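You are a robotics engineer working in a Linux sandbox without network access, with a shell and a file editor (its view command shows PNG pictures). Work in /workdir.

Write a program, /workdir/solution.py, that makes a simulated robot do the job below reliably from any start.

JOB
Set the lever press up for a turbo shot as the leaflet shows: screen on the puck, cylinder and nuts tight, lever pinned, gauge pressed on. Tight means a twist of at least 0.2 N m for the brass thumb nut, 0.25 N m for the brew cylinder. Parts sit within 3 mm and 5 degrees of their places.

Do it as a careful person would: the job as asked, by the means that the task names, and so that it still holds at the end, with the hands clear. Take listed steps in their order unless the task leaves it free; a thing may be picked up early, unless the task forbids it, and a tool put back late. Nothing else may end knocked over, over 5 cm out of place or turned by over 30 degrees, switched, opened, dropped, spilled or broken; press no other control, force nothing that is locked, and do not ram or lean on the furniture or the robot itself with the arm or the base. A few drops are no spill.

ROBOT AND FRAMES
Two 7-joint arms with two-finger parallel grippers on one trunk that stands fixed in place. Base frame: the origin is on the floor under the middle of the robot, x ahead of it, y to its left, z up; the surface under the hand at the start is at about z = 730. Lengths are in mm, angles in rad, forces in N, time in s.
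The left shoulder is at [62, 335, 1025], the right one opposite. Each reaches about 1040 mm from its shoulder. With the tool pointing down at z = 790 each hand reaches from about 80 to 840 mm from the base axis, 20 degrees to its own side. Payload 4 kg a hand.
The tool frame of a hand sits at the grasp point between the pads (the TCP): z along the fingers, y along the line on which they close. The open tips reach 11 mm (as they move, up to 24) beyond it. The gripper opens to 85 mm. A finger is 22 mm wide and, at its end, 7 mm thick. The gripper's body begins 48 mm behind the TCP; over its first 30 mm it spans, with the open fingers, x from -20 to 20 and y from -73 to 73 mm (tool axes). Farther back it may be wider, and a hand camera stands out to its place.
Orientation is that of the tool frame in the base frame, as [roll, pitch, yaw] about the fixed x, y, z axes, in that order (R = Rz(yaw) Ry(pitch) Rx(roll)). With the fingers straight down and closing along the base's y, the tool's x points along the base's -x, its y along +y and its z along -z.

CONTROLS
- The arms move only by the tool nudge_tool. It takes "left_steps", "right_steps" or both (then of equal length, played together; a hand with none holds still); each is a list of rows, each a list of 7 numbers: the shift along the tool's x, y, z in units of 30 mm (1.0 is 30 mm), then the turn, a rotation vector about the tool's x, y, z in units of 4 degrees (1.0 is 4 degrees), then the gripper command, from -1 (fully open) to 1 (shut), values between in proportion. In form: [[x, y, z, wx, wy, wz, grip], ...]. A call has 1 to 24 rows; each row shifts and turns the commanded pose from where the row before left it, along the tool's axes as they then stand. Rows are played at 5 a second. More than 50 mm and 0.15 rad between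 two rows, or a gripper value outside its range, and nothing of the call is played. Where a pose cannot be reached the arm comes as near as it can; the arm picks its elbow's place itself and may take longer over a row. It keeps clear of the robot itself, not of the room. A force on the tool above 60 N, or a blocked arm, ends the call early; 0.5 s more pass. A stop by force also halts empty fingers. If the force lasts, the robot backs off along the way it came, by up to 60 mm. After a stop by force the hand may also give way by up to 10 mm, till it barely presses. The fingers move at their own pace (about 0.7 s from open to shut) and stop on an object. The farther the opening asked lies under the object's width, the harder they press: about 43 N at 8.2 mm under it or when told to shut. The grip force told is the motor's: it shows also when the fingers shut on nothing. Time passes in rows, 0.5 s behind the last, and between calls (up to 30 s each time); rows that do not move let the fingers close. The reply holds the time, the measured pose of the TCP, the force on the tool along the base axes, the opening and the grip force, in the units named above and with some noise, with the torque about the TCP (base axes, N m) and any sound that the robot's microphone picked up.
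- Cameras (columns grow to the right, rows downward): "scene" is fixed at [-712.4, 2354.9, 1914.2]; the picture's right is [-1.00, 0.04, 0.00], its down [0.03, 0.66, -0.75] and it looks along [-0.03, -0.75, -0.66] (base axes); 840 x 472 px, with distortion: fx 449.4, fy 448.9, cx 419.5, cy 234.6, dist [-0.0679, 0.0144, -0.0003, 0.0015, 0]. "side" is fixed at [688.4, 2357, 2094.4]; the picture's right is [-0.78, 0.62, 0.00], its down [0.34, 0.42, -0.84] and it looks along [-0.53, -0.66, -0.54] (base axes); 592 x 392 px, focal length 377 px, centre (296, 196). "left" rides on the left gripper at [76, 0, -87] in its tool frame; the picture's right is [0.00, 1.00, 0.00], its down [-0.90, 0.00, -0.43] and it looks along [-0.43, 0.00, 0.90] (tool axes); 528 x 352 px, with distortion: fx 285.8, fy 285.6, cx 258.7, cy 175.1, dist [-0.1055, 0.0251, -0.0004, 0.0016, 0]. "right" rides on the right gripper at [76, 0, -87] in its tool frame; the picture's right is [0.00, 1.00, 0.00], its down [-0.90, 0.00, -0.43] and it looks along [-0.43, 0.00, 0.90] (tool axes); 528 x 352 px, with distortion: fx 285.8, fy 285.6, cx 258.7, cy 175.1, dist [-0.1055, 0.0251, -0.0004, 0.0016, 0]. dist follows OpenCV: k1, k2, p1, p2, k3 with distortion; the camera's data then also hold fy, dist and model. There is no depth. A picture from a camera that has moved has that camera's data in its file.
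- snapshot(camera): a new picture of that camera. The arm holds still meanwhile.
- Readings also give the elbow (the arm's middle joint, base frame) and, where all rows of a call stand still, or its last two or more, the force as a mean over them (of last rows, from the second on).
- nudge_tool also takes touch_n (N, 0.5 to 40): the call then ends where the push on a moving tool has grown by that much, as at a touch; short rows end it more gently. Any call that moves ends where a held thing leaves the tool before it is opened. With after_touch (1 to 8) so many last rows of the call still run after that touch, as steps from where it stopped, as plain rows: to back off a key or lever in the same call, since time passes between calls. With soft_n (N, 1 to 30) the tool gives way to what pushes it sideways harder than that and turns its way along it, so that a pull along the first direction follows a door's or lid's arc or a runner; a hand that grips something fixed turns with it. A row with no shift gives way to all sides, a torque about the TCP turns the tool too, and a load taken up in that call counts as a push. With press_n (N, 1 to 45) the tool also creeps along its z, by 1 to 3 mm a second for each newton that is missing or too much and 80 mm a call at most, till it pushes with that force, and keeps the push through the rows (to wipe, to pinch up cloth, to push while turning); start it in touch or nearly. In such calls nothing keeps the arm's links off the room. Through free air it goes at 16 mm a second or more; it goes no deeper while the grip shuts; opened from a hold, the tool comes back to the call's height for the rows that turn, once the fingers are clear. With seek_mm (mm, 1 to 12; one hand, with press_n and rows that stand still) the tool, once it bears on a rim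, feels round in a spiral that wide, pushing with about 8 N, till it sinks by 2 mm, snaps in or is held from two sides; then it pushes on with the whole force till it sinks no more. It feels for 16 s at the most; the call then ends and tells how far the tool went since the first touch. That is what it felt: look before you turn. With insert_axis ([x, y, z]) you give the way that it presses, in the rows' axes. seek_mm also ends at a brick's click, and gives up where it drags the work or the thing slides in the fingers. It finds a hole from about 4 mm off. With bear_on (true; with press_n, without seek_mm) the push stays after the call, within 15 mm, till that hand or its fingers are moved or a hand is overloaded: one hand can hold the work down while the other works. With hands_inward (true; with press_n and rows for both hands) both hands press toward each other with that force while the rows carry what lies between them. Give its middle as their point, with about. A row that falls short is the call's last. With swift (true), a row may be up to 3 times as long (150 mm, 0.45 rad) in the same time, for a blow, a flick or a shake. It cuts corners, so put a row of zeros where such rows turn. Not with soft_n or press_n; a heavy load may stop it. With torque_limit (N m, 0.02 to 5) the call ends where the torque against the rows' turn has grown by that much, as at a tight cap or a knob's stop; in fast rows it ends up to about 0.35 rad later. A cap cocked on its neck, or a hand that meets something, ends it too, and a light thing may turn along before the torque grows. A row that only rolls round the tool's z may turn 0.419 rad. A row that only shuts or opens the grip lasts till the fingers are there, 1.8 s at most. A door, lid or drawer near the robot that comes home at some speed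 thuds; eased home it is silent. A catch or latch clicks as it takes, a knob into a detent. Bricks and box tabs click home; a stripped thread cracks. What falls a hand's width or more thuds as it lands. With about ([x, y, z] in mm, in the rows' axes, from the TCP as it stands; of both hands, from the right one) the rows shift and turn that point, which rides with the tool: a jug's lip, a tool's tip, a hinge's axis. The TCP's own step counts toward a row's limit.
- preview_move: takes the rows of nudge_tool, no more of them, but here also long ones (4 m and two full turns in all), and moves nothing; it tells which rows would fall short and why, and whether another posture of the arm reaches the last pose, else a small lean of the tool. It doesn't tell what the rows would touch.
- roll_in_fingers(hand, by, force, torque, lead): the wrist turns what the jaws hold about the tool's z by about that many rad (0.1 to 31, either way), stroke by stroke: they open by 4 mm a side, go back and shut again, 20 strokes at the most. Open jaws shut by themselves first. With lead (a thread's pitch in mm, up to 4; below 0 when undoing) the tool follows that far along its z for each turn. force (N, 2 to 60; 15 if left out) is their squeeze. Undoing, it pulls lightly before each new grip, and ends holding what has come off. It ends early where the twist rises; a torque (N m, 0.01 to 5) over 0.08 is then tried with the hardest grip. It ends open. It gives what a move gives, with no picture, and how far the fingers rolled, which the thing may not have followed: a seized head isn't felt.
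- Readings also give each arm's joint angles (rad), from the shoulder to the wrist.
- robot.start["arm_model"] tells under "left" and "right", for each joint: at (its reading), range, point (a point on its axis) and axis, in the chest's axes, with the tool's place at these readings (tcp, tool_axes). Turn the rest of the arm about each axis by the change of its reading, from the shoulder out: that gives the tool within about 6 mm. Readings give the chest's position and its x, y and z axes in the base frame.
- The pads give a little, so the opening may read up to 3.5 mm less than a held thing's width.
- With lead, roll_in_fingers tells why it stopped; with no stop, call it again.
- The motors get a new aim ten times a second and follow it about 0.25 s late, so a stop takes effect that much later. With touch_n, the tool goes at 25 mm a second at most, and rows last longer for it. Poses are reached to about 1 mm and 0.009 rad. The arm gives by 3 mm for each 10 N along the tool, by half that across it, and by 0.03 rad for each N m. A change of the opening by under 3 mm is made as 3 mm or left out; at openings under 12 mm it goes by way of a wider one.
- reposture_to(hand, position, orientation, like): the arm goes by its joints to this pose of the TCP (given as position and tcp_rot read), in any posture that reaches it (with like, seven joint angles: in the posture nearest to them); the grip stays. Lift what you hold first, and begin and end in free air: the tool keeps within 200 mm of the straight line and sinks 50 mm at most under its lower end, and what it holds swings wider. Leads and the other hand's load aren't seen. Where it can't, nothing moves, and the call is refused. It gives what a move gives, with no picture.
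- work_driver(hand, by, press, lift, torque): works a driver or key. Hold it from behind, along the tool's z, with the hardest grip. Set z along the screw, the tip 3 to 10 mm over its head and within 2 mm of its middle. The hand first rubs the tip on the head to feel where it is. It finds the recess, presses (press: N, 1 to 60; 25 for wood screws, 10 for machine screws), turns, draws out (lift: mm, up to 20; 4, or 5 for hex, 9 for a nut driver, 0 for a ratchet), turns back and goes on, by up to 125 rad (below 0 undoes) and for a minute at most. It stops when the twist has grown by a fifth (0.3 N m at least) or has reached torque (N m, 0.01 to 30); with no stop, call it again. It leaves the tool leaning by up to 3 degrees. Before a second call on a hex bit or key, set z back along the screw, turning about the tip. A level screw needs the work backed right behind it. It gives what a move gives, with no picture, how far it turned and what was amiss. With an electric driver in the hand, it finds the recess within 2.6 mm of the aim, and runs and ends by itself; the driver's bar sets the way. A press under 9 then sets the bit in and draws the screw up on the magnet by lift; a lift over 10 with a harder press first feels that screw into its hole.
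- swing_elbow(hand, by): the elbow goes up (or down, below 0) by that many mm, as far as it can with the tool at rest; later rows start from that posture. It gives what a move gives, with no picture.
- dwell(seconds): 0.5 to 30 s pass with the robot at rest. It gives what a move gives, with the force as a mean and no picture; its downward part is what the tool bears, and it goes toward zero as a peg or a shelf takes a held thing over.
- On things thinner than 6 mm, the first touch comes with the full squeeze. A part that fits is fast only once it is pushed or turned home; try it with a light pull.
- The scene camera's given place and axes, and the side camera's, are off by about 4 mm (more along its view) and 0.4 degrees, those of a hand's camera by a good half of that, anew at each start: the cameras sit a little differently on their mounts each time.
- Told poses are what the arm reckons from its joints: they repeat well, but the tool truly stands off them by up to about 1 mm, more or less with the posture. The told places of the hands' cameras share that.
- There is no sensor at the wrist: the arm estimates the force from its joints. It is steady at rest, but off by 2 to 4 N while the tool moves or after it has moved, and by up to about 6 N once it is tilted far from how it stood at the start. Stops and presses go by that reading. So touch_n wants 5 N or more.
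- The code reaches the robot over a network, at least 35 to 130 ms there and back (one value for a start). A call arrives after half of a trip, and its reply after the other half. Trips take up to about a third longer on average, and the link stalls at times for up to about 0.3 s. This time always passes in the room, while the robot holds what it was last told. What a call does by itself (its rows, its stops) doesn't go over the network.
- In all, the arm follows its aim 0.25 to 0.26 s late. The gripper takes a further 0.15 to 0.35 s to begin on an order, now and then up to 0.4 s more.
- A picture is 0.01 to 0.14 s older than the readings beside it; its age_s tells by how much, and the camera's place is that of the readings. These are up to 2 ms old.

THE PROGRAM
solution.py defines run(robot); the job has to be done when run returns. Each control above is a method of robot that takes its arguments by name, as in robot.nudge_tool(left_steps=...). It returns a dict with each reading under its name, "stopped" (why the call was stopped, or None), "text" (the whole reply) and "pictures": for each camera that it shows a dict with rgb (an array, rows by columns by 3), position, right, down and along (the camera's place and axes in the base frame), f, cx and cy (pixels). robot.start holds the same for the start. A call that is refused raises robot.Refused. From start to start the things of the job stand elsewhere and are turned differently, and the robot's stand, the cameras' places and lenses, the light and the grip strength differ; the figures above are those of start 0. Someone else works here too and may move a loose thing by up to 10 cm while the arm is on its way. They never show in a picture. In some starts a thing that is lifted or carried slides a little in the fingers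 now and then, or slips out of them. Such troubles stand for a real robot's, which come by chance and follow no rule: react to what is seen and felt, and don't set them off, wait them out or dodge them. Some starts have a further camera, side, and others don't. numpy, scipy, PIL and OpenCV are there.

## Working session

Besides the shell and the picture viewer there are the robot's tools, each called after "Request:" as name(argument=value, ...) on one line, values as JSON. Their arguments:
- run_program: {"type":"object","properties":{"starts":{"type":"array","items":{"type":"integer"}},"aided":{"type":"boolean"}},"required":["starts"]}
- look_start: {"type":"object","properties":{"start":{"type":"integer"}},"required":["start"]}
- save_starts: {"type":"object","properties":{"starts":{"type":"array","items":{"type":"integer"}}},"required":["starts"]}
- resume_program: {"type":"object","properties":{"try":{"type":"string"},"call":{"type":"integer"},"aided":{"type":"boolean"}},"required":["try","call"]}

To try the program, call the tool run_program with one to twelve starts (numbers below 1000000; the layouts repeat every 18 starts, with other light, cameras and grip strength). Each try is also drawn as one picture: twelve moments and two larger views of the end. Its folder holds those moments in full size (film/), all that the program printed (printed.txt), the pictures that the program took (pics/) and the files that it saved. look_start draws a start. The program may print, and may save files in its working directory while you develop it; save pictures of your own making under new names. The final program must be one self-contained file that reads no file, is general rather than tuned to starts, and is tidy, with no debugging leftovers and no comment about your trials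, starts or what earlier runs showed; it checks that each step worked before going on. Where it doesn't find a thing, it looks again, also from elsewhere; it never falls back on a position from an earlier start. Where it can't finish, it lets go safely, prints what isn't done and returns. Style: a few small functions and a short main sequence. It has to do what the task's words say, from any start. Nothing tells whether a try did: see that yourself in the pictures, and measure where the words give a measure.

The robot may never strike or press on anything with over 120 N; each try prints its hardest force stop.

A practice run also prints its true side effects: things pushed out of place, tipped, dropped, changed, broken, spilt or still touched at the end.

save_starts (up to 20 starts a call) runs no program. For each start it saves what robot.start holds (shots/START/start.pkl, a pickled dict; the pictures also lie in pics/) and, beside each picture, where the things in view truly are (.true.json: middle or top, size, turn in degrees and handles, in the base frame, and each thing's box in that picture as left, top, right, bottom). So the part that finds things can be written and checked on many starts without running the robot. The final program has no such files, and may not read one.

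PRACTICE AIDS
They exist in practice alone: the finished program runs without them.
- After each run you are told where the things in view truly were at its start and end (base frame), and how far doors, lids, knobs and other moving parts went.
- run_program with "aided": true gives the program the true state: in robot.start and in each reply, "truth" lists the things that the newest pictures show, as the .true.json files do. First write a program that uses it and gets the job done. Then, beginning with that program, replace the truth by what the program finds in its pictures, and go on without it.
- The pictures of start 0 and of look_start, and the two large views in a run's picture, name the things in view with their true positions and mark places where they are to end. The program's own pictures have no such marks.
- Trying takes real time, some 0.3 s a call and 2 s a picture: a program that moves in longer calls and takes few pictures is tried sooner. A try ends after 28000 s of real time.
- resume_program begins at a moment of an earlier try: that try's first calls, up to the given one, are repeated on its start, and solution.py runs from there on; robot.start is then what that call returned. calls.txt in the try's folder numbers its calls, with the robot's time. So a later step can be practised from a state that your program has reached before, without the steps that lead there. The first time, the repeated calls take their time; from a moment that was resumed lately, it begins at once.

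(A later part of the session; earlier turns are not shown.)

```bash
cd /workdir; cat src/f_grasps.py src/g_view.py
```

```text
# ---------------------------------------------------------------- choosing a hand and a grasp

Grasp = collections.namedtuple("Grasp", "pose width opening cost")
Plan = collections.namedtuple("Plan", "cost hand grasp taken placed")

SPINS = [rz(angle) for angle in range(0, 360, 15)]
ALIKE = {"pillar": SPINS + [at(z=110) @ rx(180) @ spin for spin in SPINS],
         "nut": SPINS + [at(z=14) @ rx(180) @ spin for spin in SPINS],
         "screen": SPINS + [at(z=2) @ rx(180) @ spin for spin in SPINS],
         "glass": SPINS, "basket": SPINS, "cylinder": SPINS, "piston": SPINS,
         "pin": [ry(angle) for angle in range(0, 360, 15)], "lever": [at(), rx(180)]}


def grasps(point, depth, width, turns=(0,), leans=(0,), spare=14, cost=0.0):
    """Grasps with the fingertips some way past a point, leaning about the line on which they close."""
    return [Grasp(at(*point) @ rz(turn) @ ry(lean) @ DOWN @ at(z=depth - tip(width)),
                  width, min(width + spare, 85), cost + abs(lean) / 60)
            for turn in turns for lean in leans]


LEANS, SLIGHT, STEEP = (0, 15, -15, 30, -30), (0, 8, -8, 16, -16), (45, -45, 60, -60)
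ALONG, ACROSS, AROUND = (0, 180), (90, -90), range(0, 360, 15)
GRASPS = {
    "scale": grasps((0, 0, 12), 8, 58, ACROSS, LEANS),
    "glass": grasps((0, 0, 40), 18, 53, leans=LEANS),
    "pillar": grasps((0, 0, 96), 18, 21, leans=LEANS, spare=16) + grasps((0, 0, 85), 2, 21, leans=STEEP, cost=1),
    "bridge": grasps((POST_X, 0, 98), 18, 16, ACROSS, LEANS, spare=16)
    + grasps((POST_X, 0, 70), 4, 16, ACROSS, STEEP, cost=1),
    "nut": grasps((0, 0, 7), 5, 27.5) + grasps((0, 0, 7), 3, 27.5, spare=10, cost=1),
    "portafilter": grasps((0, -68, 31), 16, 21, ACROSS, LEANS) + grasps((0, -68, 31), 5, 21, ACROSS, LEANS, cost=1),
    "basket": grasps((0, 0, 22), 9, 59.3, leans=SLIGHT, spare=12),
    "screen": grasps((0, 0, 1), 4, 49, leans=SLIGHT, spare=12),
    "cylinder": grasps((0, 0, 48), 16, 57.4, leans=SLIGHT, spare=12),
    "piston": grasps((0, 0, 76), 15, 11, spare=16) + grasps((0, 0, 75), 5, 11, leans=(30, -30, *STEEP), cost=0.5),
    "lever": [grasp for x, turn, lean, cost in ((90, 180, -30, 0), (90, 180, -15, 0.3), (125, 180, -15, 0.6),
                                                (125, 180, 0, 1), (160, 180, 0, 1.5), (90, 0, 45, 1), (125, 0, 30, 1.3),
                                                (160, 0, 15, 1.8), (185, 0, 0, 2.3))
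              for grasp in grasps((x, 0, 0), 8 - abs(lean) / 8, 22, [turn], [lean], cost=cost)],
    "pin": grasps((0, -19.5, 0), 6, 15.6, [90]) + grasps((0, -19.5, 0), 6, 15.6, [-90], cost=0.7),
    "gauge": grasps((0, 0, 16), 9, 39, AROUND),
}
REGRASPS = {
    "scale": grasps((0, 0, 12), 8, 58, ACROSS, STEEP, cost=1),
    "glass": grasps((0, 0, 40), 8, 53, leans=STEEP, cost=1),
    "pillar": grasps((0, 0, 70), 2, 21, leans=STEEP, cost=1),
    "bridge": grasps((POST_X, 0, 98), 18, 12.5, ALONG, LEANS, cost=1),
    "nut": grasps((0, 0, 10), 0, 27.5, leans=(15, -15, 30, -30, *STEEP), spare=10, cost=1),
    "portafilter": grasps((0, 0, 30), 12, 68, ACROSS, LEANS, cost=1),
    "basket": grasps((0, 0, 16), 2, 54, leans=(30, -30, *STEEP), spare=20, cost=1),
    "screen": grasps((0, 0, 1), 0.3, 49, spare=12, cost=1),
    "cylinder": grasps((0, 0, 38), 8, 57.4, leans=(30, -30, *STEEP), cost=1),
    "piston": grasps((0, 0, 35), 7, 16, leans=STEEP, cost=1),
    "lever": [grasp for x in (60, 90, 125, 160) for grasp in grasps((x, 0, 0), 2, 22, ALONG, LEANS, cost=0.5)],
    "pin": grasps((0, 0, 0), 5, 42, ALONG, LEANS, cost=1) + grasps((0, -14, 0), 3, 15.6, ACROSS, LEANS, 9, 0.5),
    "gauge": grasps((0, 0, 16), 3, 39, AROUND[::2], (20, -20, 45, -45), spare=10, cost=1),
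}


def alike(part, *poses):
    """A run of poses for a part, in each of the ways round in which the part looks the same."""
    return [[pose @ turn for pose in poses] for turn in ALIKE.get(part.kind, [at()])]


def awkwardness(hand, poses):
    """How hard a run of tool poses is on the arm, or None if it cannot do them."""
    if max(tilt(pose @ DOWN) for pose in poses) > 100:
        return None
    ease = min(map(hand.ease, poses))
    if ease < 0:
        return None
    rolls = np.array([hand.posture(pose)[1][6] for pose in poses])
    if np.abs(np.diff(rolls)).max() > 2:
        return None
    return 2 * max(1 - ease, 0) + 0.15 * abs(rolls.mean()) + tilt(poses[0] @ DOWN) / 90


def best_run(cell, hand, part, grasp, runs, limit=np.inf):
    """Of several runs of poses for a part, the one that suits this hand and grasp best: its cost and first pose."""
    tools = [[pose @ grasp.pose for pose in (*run, run[0] @ grasp.pose @ at(z=-HOVER) @ inv(grasp.pose))]
             for run in runs]
    rated = [(awkwardness(hand, poses), i) for i, poses in enumerate(tools)]
    best = limit, None
    for cost, i in sorted(pair for pair in rated if pair[0] is not None):
        if cost >= best[0]:
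            break
        room = cell.clearance(hand, tools[i], grasp.opening, ignore=[part], enough=8)
        if room > 0.5 and cost + (8 - room) / 3 < best[0]:
            best = cost + (8 - room) / 3, runs[i][0]
    return best


def choose(cell, part, runs, hands=None, styles=None):
    """The best way to take a part and bring it through one of these runs of poses, whose first is its place."""
    best = Plan(np.inf, None, None, None, None)
    for grasp, hand in itertools.product(sorted(styles or GRASPS[part.kind], key=lambda grasp: grasp.cost),
                                         hands or cell.hands):
        if grasp.cost < best.cost:
            taking, taken = best_run(cell, hand, part, grasp, alike(part, part.pose), best.cost - grasp.cost)
            if taken is not None:
                placing, placed = best_run(cell, hand, part, grasp, runs, best.cost - grasp.cost - taking)
                if placed is not None:
                    best = Plan(grasp.cost + taking + placing, hand, grasp, taken, placed)
    return best if best.hand else None


def free_places(cell, part):
    """Level poses for a part on bare stretches of the board, the handiest first."""
    board, things = cell["board"], cell.things(part, cell["board"])
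    centred = at(*-part.middle[:2], -part.foot(np.eye(4)))
    shadow = apply(centred, part.points[::len(part.points) // 60 + 1])
    turns = [at()] if part.kind in ALIKE and AXES.get(part.kind) == 2 else [rz(angle) for angle in range(0, 360, 30)]
    spots = [board.pose @ at(x, y) for x in range(-360, 361, 45) for y in range(-120, 121, 40)]
    spots.sort(key=lambda spot: np.hypot(spot[0, 3] - 430, spot[1, 3] / 2) + gap(spot, part.frame)[0] / 3)
    for spot, turn in itertools.product(spots, turns):
        points = apply(spot @ turn, shadow)
        on_board = apply(inv(board.pose), points)
        if ((np.abs(on_board[:, :2]) < (405, 145)).all() and distance(board.solids[1:], on_board).min() > 18
                and all(thing.clearance(points, 35) == 35 for thing in things)):
            yield spot @ turn @ centred


# ---------------------------------------------------------------- pictures

MOUNT = at(75.6, 0, -86.6) @ ry(-25.48) @ rz(90)
OPPONENT = np.array([[0.58, 0.58, 0.58], [1, -1, 0], [0.55, 0.55, -1.1]], np.float32)
TONES = np.array([[1 / 3, 1 / 3, 1 / 3], [1, -1, 0], [0, 1, -1]], np.float32)
PAINTS = {"wood": ((-0.1, 0, 0), (0.3, 0.025, 0.04)), "black": ((-1, -0.11, -0.24), (0.28, 0.05, 0.09)),
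          "red": ((-0.45, 0.56, -0.15), (0.3, 0.12, 0.1)), "walnut": ((-0.8, 0.22, 0.08), (0.25, 0.06, 0.09)),
          "rest": ((-0.45, 0.16, 0.12), (0.3, 0.06, 0.08)), "brass": ((-0.3, 0.08, 0.55), (0.4, 0.08, 0.17)),
          "orange": ((-0.2, 0.19, 0.33), (0.2, 0.05, 0.1)), "coffee": ((-0.7, 0.39, 0.55), (0.2, 0.06, 0.17)),
          "grey": ((0, -0.15, -0.26), (0.3, 0.03, 0.05)), "pale": ((0.3, -0.13, -0.24), (0.22, 0.025, 0.04)),
          "steel": ((0.05, -0.13, -0.24), (0.35, 0.03, 0.05)), "glass": ((0.05, -0.09, -0.17), (0.12, 0.04, 0.06)),
          "paper": ((0.3, -0.11, -0.2), (0.12, 0.03, 0.05))}
WOOD = np.array([5.0, 0.17, 0.36], np.float32)


def sample(image, pixels):
    """The image's values at these places; zero outside of it."""
    flat = pixels.reshape(-1, pixels.shape[-2], 2).astype(np.float32)
    return cv2.remap(image, flat, None, cv2.INTER_LINEAR).reshape(*pixels.shape[:-1], *image.shape[2:])


class View:
    """A picture of a hand's camera, and how that hand stood."""

    def __init__(self, hand, picture):
        self.hand, self.picture = hand, picture
        self.tool, self.gripper = hand.pose, fingers(float(hand["opening"]))
        self.size = np.array(picture["rgb"].shape[1::-1])

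    def image(self):
        return cv2.GaussianBlur(self.picture["rgb"].astype(np.float32), (0, 0), 0.6) @ OPPONENT.T

    def paints(self):
        """For each paint, how well each pixel (0 to 255) suits it; colours are measured against the board's."""
        tones = np.log(cv2.GaussianBlur(self.picture["rgb"].astype(np.float32), (0, 0), 0.7) + 10) @ TONES.T
        some, wood = tones[::3, ::3].reshape(-1, 3), WOOD
        for widths in ((0.6, 0.14, 0.2), (0.4, 0.07, 0.1), (0.3, 0.05, 0.07)):
            alike = some[(np.abs(some - wood) < widths).all(axis=1)]
            wood = np.median(alike, axis=0) if len(alike) > len(some) / 50 else wood
        odds = {paint: np.exp(-0.5 * np.square((tones - wood - mean) / widths) @ np.ones(3, np.float32))
                for paint, (mean, widths) in zip(PAINTS, np.array(list(PAINTS.values()), np.float32))}
        return {paint: (255 * own / (own + odds["wood"] * (paint != "wood") + 0.03)).astype(np.uint8)
                for paint, own in odds.items()}

    @property
    def camera(self):
        return self.tool @ self.hand.mount

    def project(self, points):
        lens = self.picture
        k1, k2, p1, p2, k3 = map(float, lens["dist"])
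        seen = apply(inv(self.camera).astype(points.dtype), points)
        depth = np.maximum(seen[..., 2], 1)
        x, y = (seen[..., 0] / depth).clip(-2, 2), (seen[..., 1] / depth).clip(-2, 2)
        r = x * x + y * y
        gain = 1 + r * (k1 + r * (k2 + r * k3))
        return np.stack([lens["f"] * (x * gain + 2 * p1 * x * y + p2 * (r + 2 * x * x)) + lens["cx"],
                         lens["fy"] * (y * gain + p1 * (r + 2 * y * y) + 2 * p2 * x * y) + lens["cy"]], axis=-1)

    def shows(self, points, things):
        """Which points lie in the picture and are not hidden by the gripper or these things."""
        pixels, eye = self.project(points), self.camera[:3, 3]
        seen = ((pixels > 4) & (pixels < self.size - 5)).all(axis=1)
        low = seen & (pixels[:, 1] > 170)
        if low.any() and self.gripper:
            seen[low] = ~hidden(self.gripper, apply(inv(self.tool), points[low]), self.hand.mount[:3, 3])
        for thing in things:
            if seen.any():
                seen[seen] = ~thing.hides(points[seen], eye)
        return seen

    def open_pixels(self):
        """An image that is 1 where the gripper is not in the way."""
        mask = np.ones(self.size[::-1], np.float32)
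        for solid in self.gripper:
            corners = self.project(apply(self.tool, solid.skin(3)[0])).astype(np.int32)
            cv2.fillConvexPoly(mask, cv2.convexHull(corners), 0)
        return cv2.erode(mask, np.ones((7, 7)))

    def outline(self, parts, things):
        """The parts' visible edge points, and the edges' unit normals in the picture."""
        points, tangents = map(np.vstack, zip(*(part.outline(self.camera[:3, 3]) for part in parts)))
        seen = self.shows(points, things)
        points, tangents = points[seen], tangents[seen]
        along = unit(self.project(points + 0.2 * tangents) - self.project(points))
        return points, along[:, ::-1] * [-1, 1]

    def patches(self, parts, things):
        """For each paint, some visible points of the parts that have it, and how much it counts."""
        points, paints = map(np.concatenate, zip(*(part.patches(self.camera[:3, 3]) for part in parts)))
        for paint in np.unique(paints):
            own = points[paints == paint]
            step = len(own) // 60 + 1
            own = own[::step][self.shows(own[::step], things)]
            if len(own):
                yield paint, own, np.sqrt(len(own) * step)

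    def edges(self):
        """Each pixel's edge normal with its angle doubled, about 1 long on a clear edge."""
        gx, gy = (cv2.Sobel(self.image, -1, *order) / 8 for order in ((1, 0), (0, 1)))
        xx, yy, xy = (gx * gx).sum(axis=2), (gy * gy).sum(axis=2), (gx * gy).sum(axis=2)
        strongest = cv2.dilate(xx + yy, np.ones((3, 3))) + (1.5 + 0.008 * self.image[..., 0]) ** 2
        return np.dstack([xx - yy, 2 * xy]) / strongest[..., None]

    @functools.lru_cache(48)
    def edge_map(self, blur):
        return cv2.GaussianBlur(self.edges, (0, 0), blur) * float(np.hypot(1, blur / 1.2)) if blur else self.edges

    def edges_near(self, pixels, normals, reach):
        """How far along each normal the picture has an edge, and how sure that is."""
        steps = np.arange(-reach - 1, reach + 1.1, 0.5)
        across = pixels[:, None] + normals[:, None] * steps[:, None]
        along = normals[:, None, ::-1] * [1, -1]
        profile = sum(sample(self.image, (across + k * along).clip(0, self.size - 1)) for k in (-1, 0, 1)) / 3
        slope = np.linalg.norm(profile[:, 2:] - profile[:, :-2], axis=2)
        before, here, after, steps = slope[:, :-2], slope[:, 1:-1], slope[:, 2:], steps[2:-2]
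        merit = ((here > before) & (here >= after)) * np.minimum(here, 25) * np.exp(-(steps / reach) ** 2 * 1.4)
        best = np.arange(len(merit)), merit.argmax(axis=1)
        bend = np.minimum(before[best] - 2 * here[best] + after[best], -1e-6)
        offset = steps[best[1]] + (0.25 * (before[best] - after[best]) / bend).clip(-0.5, 0.5)
        return offset, (merit[best] > 0) * ((here[best] - 3) / 10).clip(0, 1)


# ---------------------------------------------------------------- fitting the shapes to pictures

def motions(frame, steps):
    """Rigid motions from rows of shifts (mm) and turns (degrees) along a frame's axes."""
    moves = np.tile(np.eye(4), (len(steps), 1, 1))
    moves[:, :3, :3] = Rotation.from_rotvec(steps[:, 3:], degrees=True).as_matrix()
    moves[:, :3, 3] = steps[:, :3]
    return frame @ moves @ inv(frame)


def moved(moves, points):
    return points @ moves[:, :3, :3].transpose(0, 2, 1) + moves[:, None, :3, 3]


def fit_edges(parts, views, frame, spread, things=(), step=np.zeros(6), reaches=(3, 2, 2)):
    """Moves the parts as one onto the nearest edges; spread is how free they are along the frame's axes."""
    starts, spread = [inv(motions(frame, step[None])[0]) @ part.pose for part in parts], np.array(spread, float)
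    for reach in reaches:
        trials = motions(frame, step + 0.01 * np.eye(6)) @ inv(motions(frame, step[None]))
        slopes, offsets, weights = [np.zeros((0, 6))], [[]], [[]]
        for view in views:
            points, normals = view.outline(parts, [*parts, *things])
            if len(points):
                pixels = view.project(points)
                offset, weight = view.edges_near(pixels, normals, reach)
                slopes.append(((view.project(moved(trials, points)) - pixels) * normals).sum(axis=2).T / 0.01)
                offsets.append(offset)
                weights.append(weight)
        slope, offset, weight = map(np.concatenate, (slopes, offsets, weights))
        change = np.zeros(6)
        for _ in range(6):
            trusted = slope.T * weight / (1 + ((offset - slope @ change) / (0.25 * reach)) ** 2) / 2
            change = np.linalg.solve(trusted @ slope + np.diag(spread**-2), trusted @ offset - step / spread**2)
        step = step + change
        for part, start in zip(parts, starts):
            part.pose = motions(frame, step[None])[0] @ start
    return step


def doubled(directions):
    """Directions in a plane with their angles doubled, so that opposite ones are the same."""
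    x, y = directions[..., 0], directions[..., 1]
    return np.stack([x * x - y * y, 2 * x * y], axis=-1).astype(np.float32)


def blend(edges, paints):
    return np.sqrt(np.maximum(edges, 0.01) * (0.1 + 0.9 * paints))


def likeness(parts, views, things=(), moves=np.eye(4)[None], blur=0):
    """How well the pictures show the parts' edges and paints (0 to 1), after each of these moves."""
    edges, paints, counts, moves = np.zeros(len(moves)), np.zeros(len(moves)), [10, 1], moves.astype(np.float32)
    for view in views:
        points, normals = view.outline(parts, [*parts, *things])
        if len(points):
            step = len(points) // 250 + 1
            found = sample(view.edge_map(blur), view.project(moved(moves, points[::step].astype(np.float32))))
            edges += step * found.reshape(len(moves), -1) @ doubled(normals[::step]).ravel()
            counts[0] += len(points)
            for paint, points, weight in view.patches(parts, [*parts, *things]):
                found = sample(view.paints[paint], view.project(moved(moves, points.astype(np.float32))))
                paints += weight * found.mean(axis=1) / 255
                counts[1] += weight
    return blend(edges / counts[0], paints / counts[1])


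def fit(parts, views, frame, spread, things=(), blurs=(3, 3, 2, 1.5, 1)):
    """Finds the parts near where they are thought to be, by trying many moves and then fitting the edges."""
    random, spread = np.random.default_rng(0), np.array(spread, float)
    starts, best, scatter = [part.pose for part in parts], np.zeros(6), np.diag(spread**2)
    for blur in blurs:
        steps = np.vstack([best, random.multivariate_normal(best, scatter, 250)])
        moves = motions(frame, steps)
        merit = likeness(parts, views, things, moves @ inv(moves[0]), blur)
        order = np.argsort(0.004 * ((steps / spread) ** 2).sum(axis=1) - merit)
        best, near = steps[order[0]], steps[order[:20]] - steps[order[0]]
        scatter = 0.7 * near.T @ near / len(near)
        for part, start in zip(parts, starts):
            part.pose = moves[order[0]] @ start
    return fit_edges(parts, views, frame, spread, things, best)
```

```bash
cd /workdir; cat src/h_search.py src/i_look.py
```

```text
# ---------------------------------------------------------------- searching for the parts

CELL, LAYER, BOARD_Z = 3, 5, 740
FALLEN = {"bridge": [rx(75), rx(-75)], "scale": [rx(180)], "lever": [rx(90)], "pin": [rx(90)], "screen": [],
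          "portafilter": [ry(90), ry(-90), ry(180)], "piston": [rx(98)], "pillar": [rx(90)], "nut": [rx(90)]}
LEANING = {"bridge": [rx(10), rx(-10)], "scale": [rx(10), rx(-10), ry(18), ry(-18)], "pin": [rx(-15), rx(15)],
           "lever": [rx(25), rx(-25), ry(6), ry(-6)], "portafilter": [rx(8), rx(-8)], "gauge": [rx(22), rx(48)], "nut": [rx(30)]}
PRESS_SEEN = 0.3
SURE = collections.defaultdict(lambda: 0.58, portafilter=0.47, pin=0.42, glass=0.45, leaflet=0.4, board=0.5)


class Scan:
    """What some views show on level planes over a stretch of the table, averaged over the views."""

    def __init__(self, views, low, high):
        self.views, self.low = views, np.array(low, float)
        self.grid = np.stack(np.meshgrid(*(np.arange(a, b, CELL, np.float32) for a, b in zip(low, high)),
                                         indexing="ij"), axis=-1)
        self.layers, self.masks = {}, [view.open_pixels() for view in views]

    def layer(self, level):
        """The edge directions and the paints (up to 100) on the plane at this level."""
        if level not in self.layers:
            points = np.dstack([self.grid, np.full(self.grid.shape[:2], level * LAYER, np.float32)])
            sums, count = collections.defaultdict(int), 0.3
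            for view, mask in zip(self.views, self.masks):
                pixels = view.project(points)
                seen = sample(mask, pixels)
                turn = doubled(unit(np.gradient(pixels, axis=0)))
                edges = sample(view.edge_map(1.6), pixels) * seen[..., None]
                sums["cos"] += 100 * (edges[..., 0] * turn[..., 0] + edges[..., 1] * turn[..., 1])
                sums["sin"] += 100 * (edges[..., 0] * turn[..., 1] - edges[..., 1] * turn[..., 0])
                for paint, image in view.paints.items():
                    sums[paint] += sample(image, pixels) * (seen * np.float32(100 / 255))
                count += seen
            self.layers[level] = {name: (total / count).clip(-127, 127).astype(np.int8) for name, total in sums.items()}
        return self.layers[level]

    def total(self, points, names, weights):
        """The weighted sum of what shows at these points, with the points shifted to each cell."""
        terms = collections.defaultdict(float)
        for cell, name, weight in zip(np.rint(points / [CELL, CELL, LAYER]).astype(int).tolist(), names, weights):
            terms[(*cell, name)] += weight
        total = np.zeros(self.grid.shape[:2], np.float32)
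        for (i, j, level, name), weight in terms.items():
            if abs(i) < total.shape[0] and abs(j) < total.shape[1]:
                here, there = ((slice(max(-k * i, 0), total.shape[0] - max(k * i, 0)),
                                slice(max(-k * j, 0), total.shape[1] - max(k * j, 0))) for k in (1, -1))
                total[here] += self.layer(level)[name][there] * np.float32(weight / 100)
        return total

    def free(self, parts):
        """Which cells have none of these loose parts over them."""
        free = np.ones(self.grid.shape[:2], np.uint8)
        for part in parts:
            if part.kind not in FIXTURES:
                cells = np.rint((apply(part.pose, part.points)[:, :2] - self.low) / CELL).astype(int)
                free[tuple(cells[((cells >= 0) & (cells < free.shape)).all(axis=1)].T)] = 0
        return cv2.erode(free, np.ones((3, 3)))

    def guesses(self, part, attitude, support, free):
        """The likeliest poses of a part that rests in this attitude at this height, with their merit."""
        centred = attitude @ at(*-part.middle)
        part.pose = resting = raised(centred, support - part.foot(centred))
        eye = np.array([0, 0, 3000.0])
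        rims, tangents = part.outline(eye)
        seen = np.flatnonzero(~part.hides(rims, eye) & (np.abs(tangents[:, 2]) < 0.7))
        rims, tangents = (values[seen[::len(seen) // 70 + 1]] for values in (rims, tangents))
        patches, paints = part.patches(eye)
        seen = np.flatnonzero(~part.hides(patches, eye))
        seen = np.concatenate([own[::len(own) // 30 + 1] for paint in np.unique(paints[seen])
                               for own in [seen[paints[seen] == paint]]])
        turns = 1 if AXES.get(part.kind) == 2 and tilt(attitude) % 180 < 1 else int(np.clip(part.size / 4, 12, 72))
        for turn in map(rz, np.arange(turns) * 360 / turns):
            normals = -doubled(unit(apply(turn, tangents)[:, :2])) / len(rims)
            edges = self.total(np.tile(apply(turn, rims), (2, 1)), ["cos"] * len(rims) + ["sin"] * len(rims),
                               normals.T.ravel())
            merit = blend(edges, self.total(apply(turn, patches[seen]), paints[seen], [1 / len(seen)] * len(seen)))
            merit *= free
            for _ in range(8 if turns == 1 else 2):
                i, j = np.unravel_index(merit.argmax(), merit.shape)
                yield float(merit[i, j]), at(*self.grid[i, j]) @ turn @ resting
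                merit[max(i - 5, 0):i + 6, max(j - 5, 0):j + 6] = 0


def on_uneven_ground(part, things):
    """Whether the board's edge, a rest or another thing lies under the part, so that it may lean."""
    flat = apply(part.pose, part.points) * [1, 1, 0]
    for thing in things:
        if thing.kind == "board" and np.ptp(np.sign(thing.solids[0].distance(
                apply(inv(thing.pose), flat + [0, 0, BOARD_Z - 5])) - [[-3], [3]])):
            return True
        if thing.clearance(flat + [0, 0, BOARD_Z + 7], 4) < 2.5:
            return True
    return False


def has_room(part, things):
    """Whether no other thing is in the part's place; the board and the leaflet also face the robot."""
    points = apply(part.pose, part.points[::len(part.points) // 80 + 1])
    if part.kind in ("board", "leaflet"):
        return part.pose[0, 1] > 0.7 and all(thing.clearance(part.pose[None, :3, 3], 15) == 15 for thing in things)
    return not any((distance(thing.solids, apply(inv(thing.pose), points)) < 1).mean() > 0.15 for thing in things
                   if thing.kind != "board" and gap(part.frame, thing.frame)[0] < (part.size + thing.size) / 2)


def lies_at_rest(part, things):
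    """Whether the part neither floats nor sinks into something."""
    points = apply(part.pose, part.points)
    room = min([points[:, 2].min() - TABLE_Z] + [thing.clearance(points, 6) for thing in things])
    return (part.kind in FIXTURES or -6.5 < room < 4.5) and has_room(part, things)


def settle(part, views, things, mm, leaning=False):
    """Fits a loose part to the views, level unless they clearly show it leaning; returns its likeness."""
    views = [view for view in views if view.shows(apply(part.pose, part.points[::7]), []).mean() > 0.1]
    start, best = part.pose, (0, part.pose)
    uneven = part.kind not in FIXTURES and on_uneven_ground(part, things)
    if not leaning:
        up = np.abs(part.pose[2, :3]) > 0.8
        spread = part.play(mm) * np.r_[np.where(up, (2 if uneven else 0.6) / mm, 1), np.where(up, 1, 1e-4)]
        fit([part], views, part.frame, spread, things)
        merit = likeness([part], views, things)[0]
        part.pose = raised(part.pose, 0 if uneven else start[2, 3] - part.pose[2, 3])
        best = (merit, part.pose) if lies_at_rest(part, things) else best
    if uneven:
        fit([part], views, part.frame, part.play(min(mm, 3.5)), things)
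        merit = likeness([part], views, things)[0]
        leans = np.linalg.norm(part.pose[2, :3] - best[1][2, :3]) * part.size > 9 or part.kind == "nut"
        if (leaning or not best[0] or leans and merit > best[0] + 0.025) and lies_at_rest(part, things):
            best = merit, part.pose
    part.pose = best[1]
    return best[0]


def read_needle(gauge, views):
    """Turns the gauge's pose about its axis so that the red needle is where the leaflet has it."""
    angles = np.arange(0, 360, 2)
    rays = np.array([apply(gauge.pose @ rz(angle), np.c_[4:12, np.zeros(8), np.full(8, 22)]) for angle in angles])
    redness = sum(sample(view.image[..., 1].copy(), view.project(rays)).sum(axis=1)
                  for view in views if view.shows(rays[:, -1], []).all())
    gauge.pose = gauge.pose @ rz(angles[np.argmax(redness)] - NEEDLE)


def best_match(scan, kind, attitudes, things, leaning=False):
    """The likeness and the pose of the best match for a kind of part, where no other thing is."""
    part, tried, best, free = Part(kind), [], (0, None), scan.free(things)
    supports = {"leaflet": [TABLE_Z], "board": [BOARD_Z], "base": [BOARD_Z]}.get(kind, [TABLE_Z, BOARD_Z, BOARD_Z + 9])
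    guesses = [guess for attitude in attitudes for z in supports for guess in scan.guesses(part, attitude, z, free)]
    for merit, pose in sorted(guesses, key=lambda guess: -guess[0]):
        if len(tried) == 6 or merit < max(0.2, 0.8 * tried[0][0] if best[0] else 0):
            break
        part.pose = pose
        frame = part.frame
        if any(gap(frame, old)[0] < 8 and gap(frame, old)[1] < 35 for _, old in tried) or not has_room(part, things):
            continue
        if on_uneven_ground(part, things) if leaning else lies_at_rest(part, things) or on_uneven_ground(part, things):
            tried.append((merit, frame))
            best = max(best, (settle(part, scan.views, things, 3.5, leaning), part.pose), key=lambda pair: pair[0])
    return best


def find(scan, parts, things):
    """Gives poses to those of the parts that the scan shows: first the plain cases, then the others."""
    for thorough in (False, True):
        for part in parts:
            if part.pose is None:
                known = [thing for thing in things if thing.pose is not None]
                matches = [best_match(scan, part.kind, [at()], known)]
                if thorough and matches[0][0] < SURE[part.kind] and part.kind not in FIXTURES:
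                    matches += [best_match(scan, part.kind, FALLEN.get(part.kind, [rx(90), rx(180)]), known),
                                best_match(scan, part.kind, LEANING.get(part.kind, [rx(20)]), known, True)]
                merit, pose = max(matches, key=lambda match: match[0])
                if merit > SURE[part.kind] * (0.8 if thorough or part.kind in FIXTURES else 1):
                    part.pose = pose
                    if part.kind == "gauge":
                        read_needle(part, scan.views)


# ---------------------------------------------------------------- looking around

def look(hand):
    return View(hand, hand.robot.snapshot(camera=hand.side)["pictures"][hand.side])


def calibrate(hand, views):
    """Finds how the camera really sits on the hand, from where the open fingers show in its pictures."""
    views = [copy.copy(view) for view in views if view.hand is hand]
    for view in views:
        view.tool, view.gripper = np.eye(4), []
    pads = Part("pads", np.eye(4))
    fit([pads], views, MOUNT, [1.2, 1.2, 2.6, 0.13, 0.13, 0.13])
    hand.mount = inv(pads.pose) @ MOUNT


def look_down(cell, spots):
    """Pictures from high above these spots, each by the empty hand that gets there best."""
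    hands, views = [hand for hand in cell.hands if not hand.load], []
    overhead = [at(max(x, 270), y, 1110) @ rz(-90) @ rx(180) @ inv(MOUNT) for x, y in spots]
    for hand in hands:
        hand.width = 85
        for pose in overhead:
            if hand is max(hands, key=lambda hand: hand.sign * pose[1, 3]):
                pose = next((pose for pose in (raised(pose, mm) for mm in (0, 50, 100))
                             if hand.ease(pose) > 0 and cell.clearance(hand, [pose]) > 20), None)
                if pose is not None:
                    cell.travel(hand, pose)
                    views.append(look(hand))
        cell.park(hand)
    return views


def look_around(cell, x, y):
    spots = [(x - 70, y - 70), (x - 70, y + 70), (x + 50, y)]
    return Scan(look_down(cell, spots), (x - 240, y - 240), (x + 240, y + 240))


def survey(cell, shift=(0, 0)):
    """Looks over the whole table and finds all loose parts anew."""
    spots = [(x, y * side) for side in SIDES for y, xs in ((390, (290, 455, 620)), (130, (620, 455, 290))) for x in xs]
    views = look_down(cell, np.add(spots, shift))
    for hand in cell.hands:
        if hand.mount is MOUNT:
            calibrate(hand, views)
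    for part in cell.things(*cell.press(), *(hand.load for hand in cell.hands)):
        if part.kind not in FIXTURES:
            part.lose()
    find(Scan(views, (150, -660), (900, 660)), cell.parts, cell.parts)


def locate(cell, part):
    """Looks for a lost part, by turns around where it was last seen and all over the table from new places."""
    part.searches += 1
    if part.last_seen is not None and part.searches % 2:
        find(look_around(cell, *part.last_seen), [part], cell.parts)
    if part.pose is None:
        survey(cell, apply(rz(130 * part.searches), np.array([50, 0, 0]))[:2])
    if part.pose is None:
        raise Trouble(f"the {part.kind} is nowhere to be seen")


def locate_press(cell):
    base = cell["base"]
    old, scan = base.pose, look_around(cell, *base.pose[:2, 3])
    base.pose = None
    find(scan, [base], [cell["board"]])
    cell.move_press(old if base.pose is None else base.pose)


def viewpoint(cell, hand, point, azimuths, elevations, distance):
    """Brings the hand to where its camera looks at a point from one of these directions."""
    poses = [at(*point) @ rz(azimuth) @ ry(90 + elevation) @ rz(roll) @ at(z=-distance) @ inv(hand.mount)
             for azimuth in azimuths for elevation in elevations for roll in (90, -90)]
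    for pose in sorted(poses, key=lambda pose: gap(hand.pose, pose)[1]):
        if hand.ease(pose) > 0.2 and cell.clearance(hand, [pose]) > 15:
            with contextlib.suppress(NoWay):
                cell.travel(hand, pose)
                return True
    return False


def refit_press(cell, views, point, mate=None):
    """Shifts the press to where the views show this point of it (base's frame), as its mate has it."""
    press, base = cell.press(), cell["base"]
    old = base.pose
    fit(press, views, base.pose @ at(z=point[2] / 2), [2, 2, 0.7, 0.15, 0.15, 0.7], cell.things(*press))
    if likeness(press, views, cell.things(*press))[0] < PRESS_SEEN:
        cell.move_press(old)
        return False
    mate = mate or base
    if mate is not base:
        fit_edges([mate], views, mate.pose, [0.7, 0.7, 0.2, 0.01, 0.01, 0.2], cell.things(mate))
    level = rz(heading((mate if mate.kind == "bridge" else base).pose))
    x, y, _ = apply(mate.pose @ inv(mate.seat), point) - apply(level, point)
    cell.move_press(at(x, y, BOARD_Z) @ level)
    return True


def refit_load(cell, hand, views):
    """Measures how the held part lies in the fingers, in which it may have slid or tipped."""
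    part, things = hand.load, cell.things(hand.load)
    pads, held = hand.pose @ at(z=tip(hand.grasp.width) - 6), part.pose
    fit_edges([part], views, pads, [0.6, 0.3, 0.4, 0.4, 0.7, 0.5], things)
    merit, steady = likeness([part], views, things)[0], part.pose
    part.pose = held
    fit([part], views, pads, [3, 0.4, 4.5, 0.6, 5, 0.8], things)
    if likeness([part], views, things)[0] < merit + 0.05:
        part.pose = steady
    if part.kind == "gauge":
        read_needle(part, views)
    hand.hold = inv(hand.pose) @ part.pose


def misfit(cell, part, views):
    """How far (mm, degrees) the views show a part of the press off its seat, and how well they show it."""
    seated, things = part.pose, cell.things(part)
    fit([part], views, part.frame, part.play(1.5), things)
    found, merit, part.pose = part.pose, likeness([part], views, things)[0], seated
    return (*gap(found @ at(*part.middle), part.frame), merit, found)
```

```bash
cd /workdir; cat src/j_moves.py src/k_job.py
```

```text
# ---------------------------------------------------------------- taking and putting

def examine(cell, hand, part, hover):
    """Looks at a loose part from beside and from the hovering pose, and corrects its pose."""
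    before, centre = part.frame, at(*part.frame[:3, 3])
    sides = [raised(centre @ rz(turn) @ inv(centre) @ hover, 40) for turn in (70, -70, 35, -35)]
    sides = [pose for pose in sides if awkwardness(hand, [hover, pose]) and cell.clearance(hand, [pose]) > 15]
    views = []
    for pose in sides[:1] + [hover]:
        cell.travel(hand, pose)
        views.append(look(hand))
    if settle(part, views, cell.things(part), 2.5, part.leans) < 0.75 * SURE[part.kind]:
        part.lose()
        raise Trouble(f"the {part.kind} is not where it was")
    if part.kind == "gauge":
        read_needle(part, views)
    if gap(before, part.frame)[0] > 8 or gap(before, part.frame)[1] > 15:
        raise Trouble(f"the {part.kind} lies differently than it seemed")


def approach(hand, goal):
    """Brings the open fingers from their hovering pose to the goal, unless they touch something first."""
    hand.slide(goal @ at(z=-HOVER))
    hand.follow([goal @ at(z=-back) for back in (*range(HOVER - 5, 10, -5), *range(10, -1, -2), 0)], touch_n=7)
    return gap(hand.pose, goal)[0] < 3


def back_off(hand, opening):
    hand.grip(opening)
    hand.slide(hand.aim @ at(z=-HOVER), 15)


def take(cell, part, plan):
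    """Grips a part as planned and lifts it."""
    hand, grasp = plan.hand, plan.grasp
    part.pose, hand.width = plan.taken, grasp.opening
    examine(cell, hand, part, part.pose @ grasp.pose @ at(z=-HOVER))
    goal = part.pose @ grasp.pose
    if cell.clearance(hand, [goal], ignore=[part]) < -1:
        raise Trouble(f"there is no room to grip the {part.kind}")
    if not approach(hand, goal) or abs(hand.grip(0) - grasp.width + 0.5) > 3:
        back_off(hand, grasp.opening)
        part.lose()
        raise Trouble(f"the fingers missed the {part.kind}")
    off = (inv(hand.pose) @ goal)[:3, 3]
    hand.load, hand.grasp, hand.hold = part, grasp, at(off[0], 0, off[2]) @ inv(grasp.pose)
    hand.slide(raised(hand.aim, 40), 12)


def advance(hand, place, entry, way=DOWNWARD):
    """Moves the load on until it touches, slowly where it may meet a rim or its seat; returns what is left to go."""
    goal, backs = place @ inv(hand.hold), [entry + 7]
    while backs[-1] > -4:
        backs.append(backs[-1] - (5 if 12 < backs[-1] < entry - 5 else 2))
    poses = [at(*-way * back) @ goal for back in backs]
    if not hand.slide(poses[0], 5, touch_n=7):
        hand.follow(poses, touch_n=6)
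    return (place - hand.load.pose)[:3, 3] @ way


def feel_in(hand, place, fitting, way=DOWNWARD):
    """Brings the load into its seat, feeling for the way in where it meets a rim; draws back if that fails."""
    left = advance(hand, place, fitting.entry, way)
    for _ in range(3):
        if left > fitting.slack:
            hand.press(way, 8, seek_mm=4)
            left, before = (place - hand.load.pose)[:3, 3] @ way, left
            if left > before - 1.5:
                break
    if abs(left) >= max(fitting.slack, 3):
        hand.slide(at(*-way * (fitting.entry + 15 - left)) @ hand.aim, 10)
    return abs(left) < max(fitting.slack, 3)


def release(hand):
    part, hand.load = hand.load, None
    back_off(hand, hand.grasp.opening)
    return part


def set_down(cell, hand, place=None):
    """Puts the load on the board."""
    part, grasp = hand.load, hand.grasp._replace(pose=inv(hand.hold))
    places = (best_run(cell, hand, part, grasp, alike(part, raised(free, 3)))[1] for free in free_places(cell, part))
    place = place if place is not None else next((raised(pose, -3) for pose in places if pose is not None), None)
    if place is None:
        raise NoWay(f"there is no place to put down the {part.kind}")
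    cell.travel(hand, raised(place, 30) @ grasp.pose)
    refit_load(cell, hand, [look(hand)])
    advance(hand, place, 3)
    release(hand).pose = place
    cell.park(hand)


def prepare(cell, part, runs, hands=None, styles=None):
    """A plan to bring a part through one of these runs; if there is none, it is first put somewhere handier."""
    if part.pose is None:
        locate(cell, part)
    plan = choose(cell, part, runs, hands, styles)
    if plan:
        return plan
    lying = part.pose
    for free in itertools.islice(free_places(cell, part), 0, None if part.kind in ("lever", "pin") else 40):
        part.pose = free
        then = choose(cell, part, runs, hands, styles)
        part.pose = lying
        first = then and choose(cell, part, alike(part, raised(free, 3)), None, GRASPS[part.kind] + REGRASPS[part.kind])
        if first:
            take(cell, part, first)
            set_down(cell, first.hand, raised(first.placed, -3))
            return choose(cell, part, runs, hands, styles) or then
    part.lose()
    raise Trouble(f"no hand can take the {part.kind} as it lies")


def aim(cell, hand, seat, fitting):
    """Brings the load over its seat and measures both of them; returns the load's place."""
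    base, point = cell["base"], np.array([*seat[:2, 3], fitting.height + fitting.entry])
    for _ in range(2):
        cell.travel(hand, raised(base.pose @ seat, fitting.entry + 30) @ inv(hand.hold))
        views = [look(hand)]
        refit_load(cell, hand, views)
        if refit_press(cell, views, point, cell[fitting.mate]):
            return base.pose @ seat
        cell.park(hand)
        locate_press(cell)
    raise Trouble("the press is not where it was")


def insert(cell, hand, seat, fitting):
    if not any(feel_in(hand, aim(cell, hand, seat, fitting), fitting) for _ in range(3)):
        raise Trouble(f"the {hand.load.kind} does not go into its seat")


# ---------------------------------------------------------------- screwing

def widest_stroke(cell, hand, part, grasp):
    """The widest turn about the part's axis that the open hand can make: its merit, its size and its first pose."""
    poses = [part.pose @ grasp.pose @ rz(angle) for angle in range(0, 360, 8)]
    free = [hand.ease(pose) > 0.2 and cell.clearance(hand, [pose], grasp.opening, [part], 3) > 2.5 for pose in poses]
    count, first = max((((free * 2)[i:] + [False]).index(False), i) for i in range(len(poses)))
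    spare = max(count - 26, 0)
    sweep, start = 8 * (count - spare - 1), poses[(first + spare // 2) % len(poses)]
    return sweep + 30 * min(hand.ease(start @ rz(sweep / 2)), 2), sweep, start


def rolls(start, degrees):
    count = int(abs(degrees) / 23) + 1
    return [start @ rz(degrees * (i + 1) / count) for i in range(count)]


def roll(hand, degrees, **options):
    """Turns the tool about its own axis; returns how far it got and whether it was stopped."""
    start = hand.aim
    stopped = hand.follow(rolls(start, degrees), **options)
    return (heading(start) - heading(hand.pose) - degrees / 2 + 180) % 360 - 180 + degrees / 2, stopped


def regrip(hand, grasp, degrees):
    """Opens, turns back, shuts again and bears down a little."""
    poses = [hand.aim, raised(hand.aim, 1), *rolls(raised(hand.aim, 1), -degrees)]
    hand.follow(poses + [poses[-1], raised(poses[-1], -1)], [grasp.opening] * len(poses) + [0, 0])
    return abs(hand["opening"] - grasp.width) < 3


def twist(hand, most, torque):
    """Turns on in small steps till the twist reads over this torque; returns how far that was, and whether it does."""
    twists = []
    while len(twists) < most // 3 and (len(twists) < 6 or np.mean(twists[-4:]) < torque):
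        roll(hand, 3)
        twists.append(hand["ft_torque"][2])
    return 3 * len(twists), np.mean(twists[-4:]) >= torque


def screw(hand, thread, grasp, sweep):
    """Turns the part between the open fingers, stroke by stroke; returns whether it came tight."""
    idle, total, angle, stopped = [], 0, 0, None
    while total < 360 * (thread.turns + 2) and regrip(hand, grasp, angle):
        idle.append(hand["ft_torque"][2])
        if stopped:
            (angle, tight), stopped = twist(hand, min(sweep, 45), np.mean(idle) + thread.torque + 0.06), None
            if tight:
                roll(hand, -thread.play)
                return True
        else:
            angle, stopped = roll(hand, sweep, torque_limit=0.3)
        total += max(angle, 40)
    return False


def tighten(cell, part, thread):
    """Screws a part home that stands on its thread; returns the hand that did it."""
    grasp, base = thread.grasp, cell["base"]
    (_, sweep, start), hand = max(((widest_stroke(cell, hand, part, grasp), hand) for hand in cell.hands),
                                  key=lambda pair: pair[0][0])
    if sweep < 24:
        raise NoWay(f"there is no room to turn the {part.kind}")
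    start, hand.width = inv(base.pose) @ start, grasp.opening
    cell.travel(hand, base.pose @ start @ at(z=-HOVER))
    refit_press(cell, [look(hand)], (inv(base.pose) @ part.frame)[:3, 3])
    tight = approach(hand, base.pose @ start) and screw(hand, thread, grasp, sweep)
    back_off(hand, grasp.opening)
    if not tight:
        raise Trouble(f"the {part.kind} does not come tight")
    return hand


# ---------------------------------------------------------------- lever and pin, with both hands

HINGE, PIN_HOME = at(POST_X, 0, 240), at(y=-4)


def room_between(hand, pose, other, other_pose):
    """Roughly the room between the two hands and between their arms."""
    points = apply(inv(pose) @ other_pose, other.points(30))
    arms = np.linalg.norm(hand.bones(pose)[:, None] - other.bones(other_pose), axis=2).min() - 120
    return min(distance(WRIST + fingers(36), points).min(), arms)


def plan_hinge(cell):
    """For lever and pin each the run of poses, the hand and the grasp, so that both hands have room at the hinge."""
    lever, pin, hinge = cell["lever"], cell["pin"], cell["base"].pose @ HINGE
    lever_run, options = [raised(hinge, 1), raised(hinge, 50)], []
    pin_runs = alike(pin, hinge @ PIN_HOME, hinge @ at(y=-50))

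    def cost(part, hand, grasp, run):
        taking = best_run(cell, hand, part, grasp, alike(part, part.pose), 4)[0]
        return grasp.cost + taking + best_run(cell, hand, part, grasp, [run])[0]

    for hand in cell.hands:
        other = cell.other(hand)
        levers = [(cost(lever, hand, grasp, lever_run), grasp) for grasp in GRASPS["lever"]]
        pins = [(cost(pin, other, grasp, run), grasp, run) for grasp in GRASPS["pin"] for run in pin_runs
                if tilt(run[0] @ grasp.pose @ DOWN) < 62]
        for (first, grasp), (second, pin_grasp, run) in itertools.product(levers, pins):
            if first + second < np.inf:
                room = room_between(hand, hinge @ grasp.pose, other, run[0] @ pin_grasp.pose)
                if room > 8:
                    options.append((first + second + max(45 - room, 0) / 12,
                                    ([lever_run], [hand], [grasp]), ([run], [other], [pin_grasp])))
    if not options:
        raise NoWay("the hands have no room together at the hinge")
    return min(options, key=lambda option: option[0])[1:]


def hinge_offset(cell, views):
    """Where the views show the post's hole, and the lever's pose relative to that."""
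    base, bridge, lever = cell["base"], cell["bridge"], cell["lever"]
    if not refit_press(cell, views, HINGE[:3, 3], bridge):
        raise Trouble("the hinge cannot be seen")
    fit([bridge], views, base.pose @ HINGE, [0.7, 0.3, 1, 0.1, 0.2, 0.1], cell.things(bridge))
    hole = bridge.pose @ inv(bridge.seat) @ HINGE
    fit([lever], views, hole @ at(x=40), [2, 0.4, 2, 0.3, 2, 0.3], cell.things(lever))
    cell.move_press(base.pose)
    return hole, inv(hole) @ lever.pose


def align_lever(cell, holder, viewer):
    """Shifts the lever till the other hand's camera shows its hole before the post's; returns that hole's pose."""
    hinge = cell["base"].pose @ HINGE
    back = heading(hinge) + 90
    if not viewpoint(cell, viewer, hinge[:3, 3], [back, back - 20, back - 35, back + 15], [20, 30, 40], 170):
        return hinge
    for _ in range(4):
        hole, off = hinge_offset(cell, [look(viewer)])
        if np.hypot(off[0, 3], off[2, 3]) < 0.5:
            break
        off = at(off[0, 3], 0, off[2, 3]) @ spun([0, rotvec(off)[1], 0])
        holder.follow(line(holder.aim, hole @ inv(off) @ inv(hole) @ holder.aim, 2))
    return hole


# ---------------------------------------------------------------- the job

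Fitting = collections.namedtuple("Fitting", "height mate entry drop slack", defaults=(0, 0, 2.5))
Thread = collections.namedtuple("Thread", "depth turns torque play grasp")
FITTINGS = {"scale": Fitting(24, "base", 3, slack=1.5), "glass": Fitting(39, "base", slack=4),
            "pillar": Fitting(24, "base", 139), "bridge": Fitting(134, "base", 29), "nut": Fitting(153, "bridge", 10),
            "portafilter": Fitting(123.5, "bridge", 22), "basket": Fitting(146, "portafilter", 12, 8.5),
            "screen": Fitting(164, "basket", 0, 9.5, 4), "cylinder": Fitting(164.5, "portafilter", 5, slack=2),
            "piston": Fitting(173, "cylinder", 43), "lever": Fitting(240, "bridge", 19, slack=3),
            "pin": Fitting(240, "bridge", 28), "gauge": Fitting(252.5, "piston", 6)}
THREADS = {"nut": Thread(7, 6, 0.2, 0, *grasps((0, 0, 3.5), 2.5, 27.3, spare=9)),
           "cylinder": Thread(4, 1, 0.25, 3.7, *grasps((0, 0, 46), 16, 57.4, spare=9))}


def next_part(cell, kind, place):
    """The loose part of this kind that lies nearest to a place."""
    loose = [part for part in cell.parts if part.kind == kind and part.seat is None]
    return min(loose, key=lambda part: np.inf if part.pose is None else gap(part.pose, place)[0])


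def seat_in_press(cell, part, seat):
    part.seat, part.pose = seat, cell["base"].pose @ seat


def press_home(hand):
    """Presses the load down harder and harder, till it snaps on."""
    for force in (12, 17, 22, 28, 35):
        if "snap" not in hand.sounds:
            hand.press(DOWNWARD, force)
    hand.follow([raised(hand.aim, 1)])


def install(cell, kind, x=0, y=0):
    """Brings a part to its seat in the press, and checks that it sits there."""
    fitting, base = FITTINGS[kind], cell["base"]
    seat = at(x, y, fitting.height)
    part, place = next_part(cell, kind, base.pose @ seat), base.pose @ raised(seat, fitting.drop)
    plan = prepare(cell, part, alike(part, raised(place, 1), raised(place, fitting.entry + 30)))
    hand, held_seat = plan.hand, inv(base.pose) @ raised(plan.placed, -1)
    cell.park(cell.other(hand))
    take(cell, part, plan)
    hand.sounds = ""
    insert(cell, hand, held_seat, fitting)
    if kind == "gauge":
        press_home(hand)
    seat_in_press(cell, release(hand), seat)
    confirm(cell, hand, part)


def confirm(cell, hand, part):
    views = [look(hand)]
    refit_press(cell, views, (part.seat @ at(*part.middle))[:3, 3])
    misfit(cell, part, views)


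def screw_down(cell, kind, x=0):
    part = min((part for part in cell.press() if part.kind == kind), key=lambda part: abs(part.seat[0, 3] - x))
    thread = THREADS[kind]
    seat_in_press(cell, part, at(x, 0, FITTINGS[kind].height - thread.depth / 2))
    hand = tighten(cell, part, thread)
    seat_in_press(cell, part, at(x, 0, FITTINGS[kind].height - thread.depth))
    confirm(cell, hand, part)


def hinge_lever(cell):
    """One hand holds the lever on the post while the other pushes the pin through both."""
    base, lever, pin = cell["base"], cell["lever"], cell["pin"]
    for part in (lever, pin):
        if part.pose is None:
            locate(cell, part)
    for_lever, for_pin = plan_hinge(cell)
    prepare(cell, lever, *for_lever)
    pin_plan = prepare(cell, pin, *for_pin)
    pin_seat = inv(base.pose @ HINGE) @ pin_plan.placed
    take(cell, pin, pin_plan)
    cell.park(pin_plan.hand)
    lever_plan = choose(cell, lever, *for_lever)
    if not lever_plan:
        raise Trouble("the lever cannot be taken")
    holder, pusher = lever_plan.hand, pin_plan.hand
    take(cell, lever, lever_plan)
    insert(cell, holder, HINGE, FITTINGS["lever"])
    for _ in range(3):
        place = align_lever(cell, holder, pusher) @ pin_seat
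        cell.travel(pusher, place @ at(y=-45) @ inv(pusher.hold))
        refit_load(cell, pusher, [look(pusher)])
        if feel_in(pusher, place, FITTINGS["pin"], place[:3, 1]):
            break
    else:
        cell.park(pusher)
        raise Trouble("the pin does not go through the hinge")
    seat_in_press(cell, release(pusher), HINGE @ PIN_HOME)
    cell.park(pusher)
    seat_in_press(cell, release(holder), HINGE @ ry(1.5))
    confirm(cell, holder, lever)


def recover(cell):
    """Leaves both hands empty and out of the way."""
    for hand in cell.hands:
        if hand.load:
            set_down(cell, hand)
    for hand in sorted(cell.hands, key=lambda hand: -hand.pose[2, 3]):
        cell.park(hand)


def attempt(cell, step, *arguments):
    """Does a step, and tries again after any trouble."""
    for _ in range(6):
        try:
            recover(cell)
            step(cell, *arguments)
            return True
        except Trouble as trouble:
            print(f"Trouble: {trouble}.")
    return False


def get_ready(cell):
    survey(cell)


STEPS = [("finding the parts", get_ready), ("scale", install, "scale", 0, -12), ("glass", install, "glass"),
         ("left pillar", install, "pillar", -ROD_X), ("right pillar", install, "pillar", ROD_X),
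         ("bridge", install, "bridge"),
         ("left nut", install, "nut", -ROD_X), ("left nut tight", screw_down, "nut", -ROD_X),
         ("right nut", install, "nut", ROD_X), ("right nut tight", screw_down, "nut", ROD_X),
         ("portafilter", install, "portafilter"), ("basket", install, "basket"), ("screen", install, "screen"),
         ("cylinder", install, "cylinder"), ("cylinder tight", screw_down, "cylinder"),
         ("piston", install, "piston"), ("lever and pin", hinge_lever), ("gauge", install, "gauge")]


def run(robot):
    cell = Cell(robot)
    for hand in reversed(cell.hands):
        hand.reposture(hand.home)
    for index, (_, step, *arguments) in enumerate(STEPS):
        if not attempt(cell, step, *arguments):
            print("Not done:", ", ".join(name for name, *_ in STEPS[index:]))
            break
    attempt(cell, recover)
```

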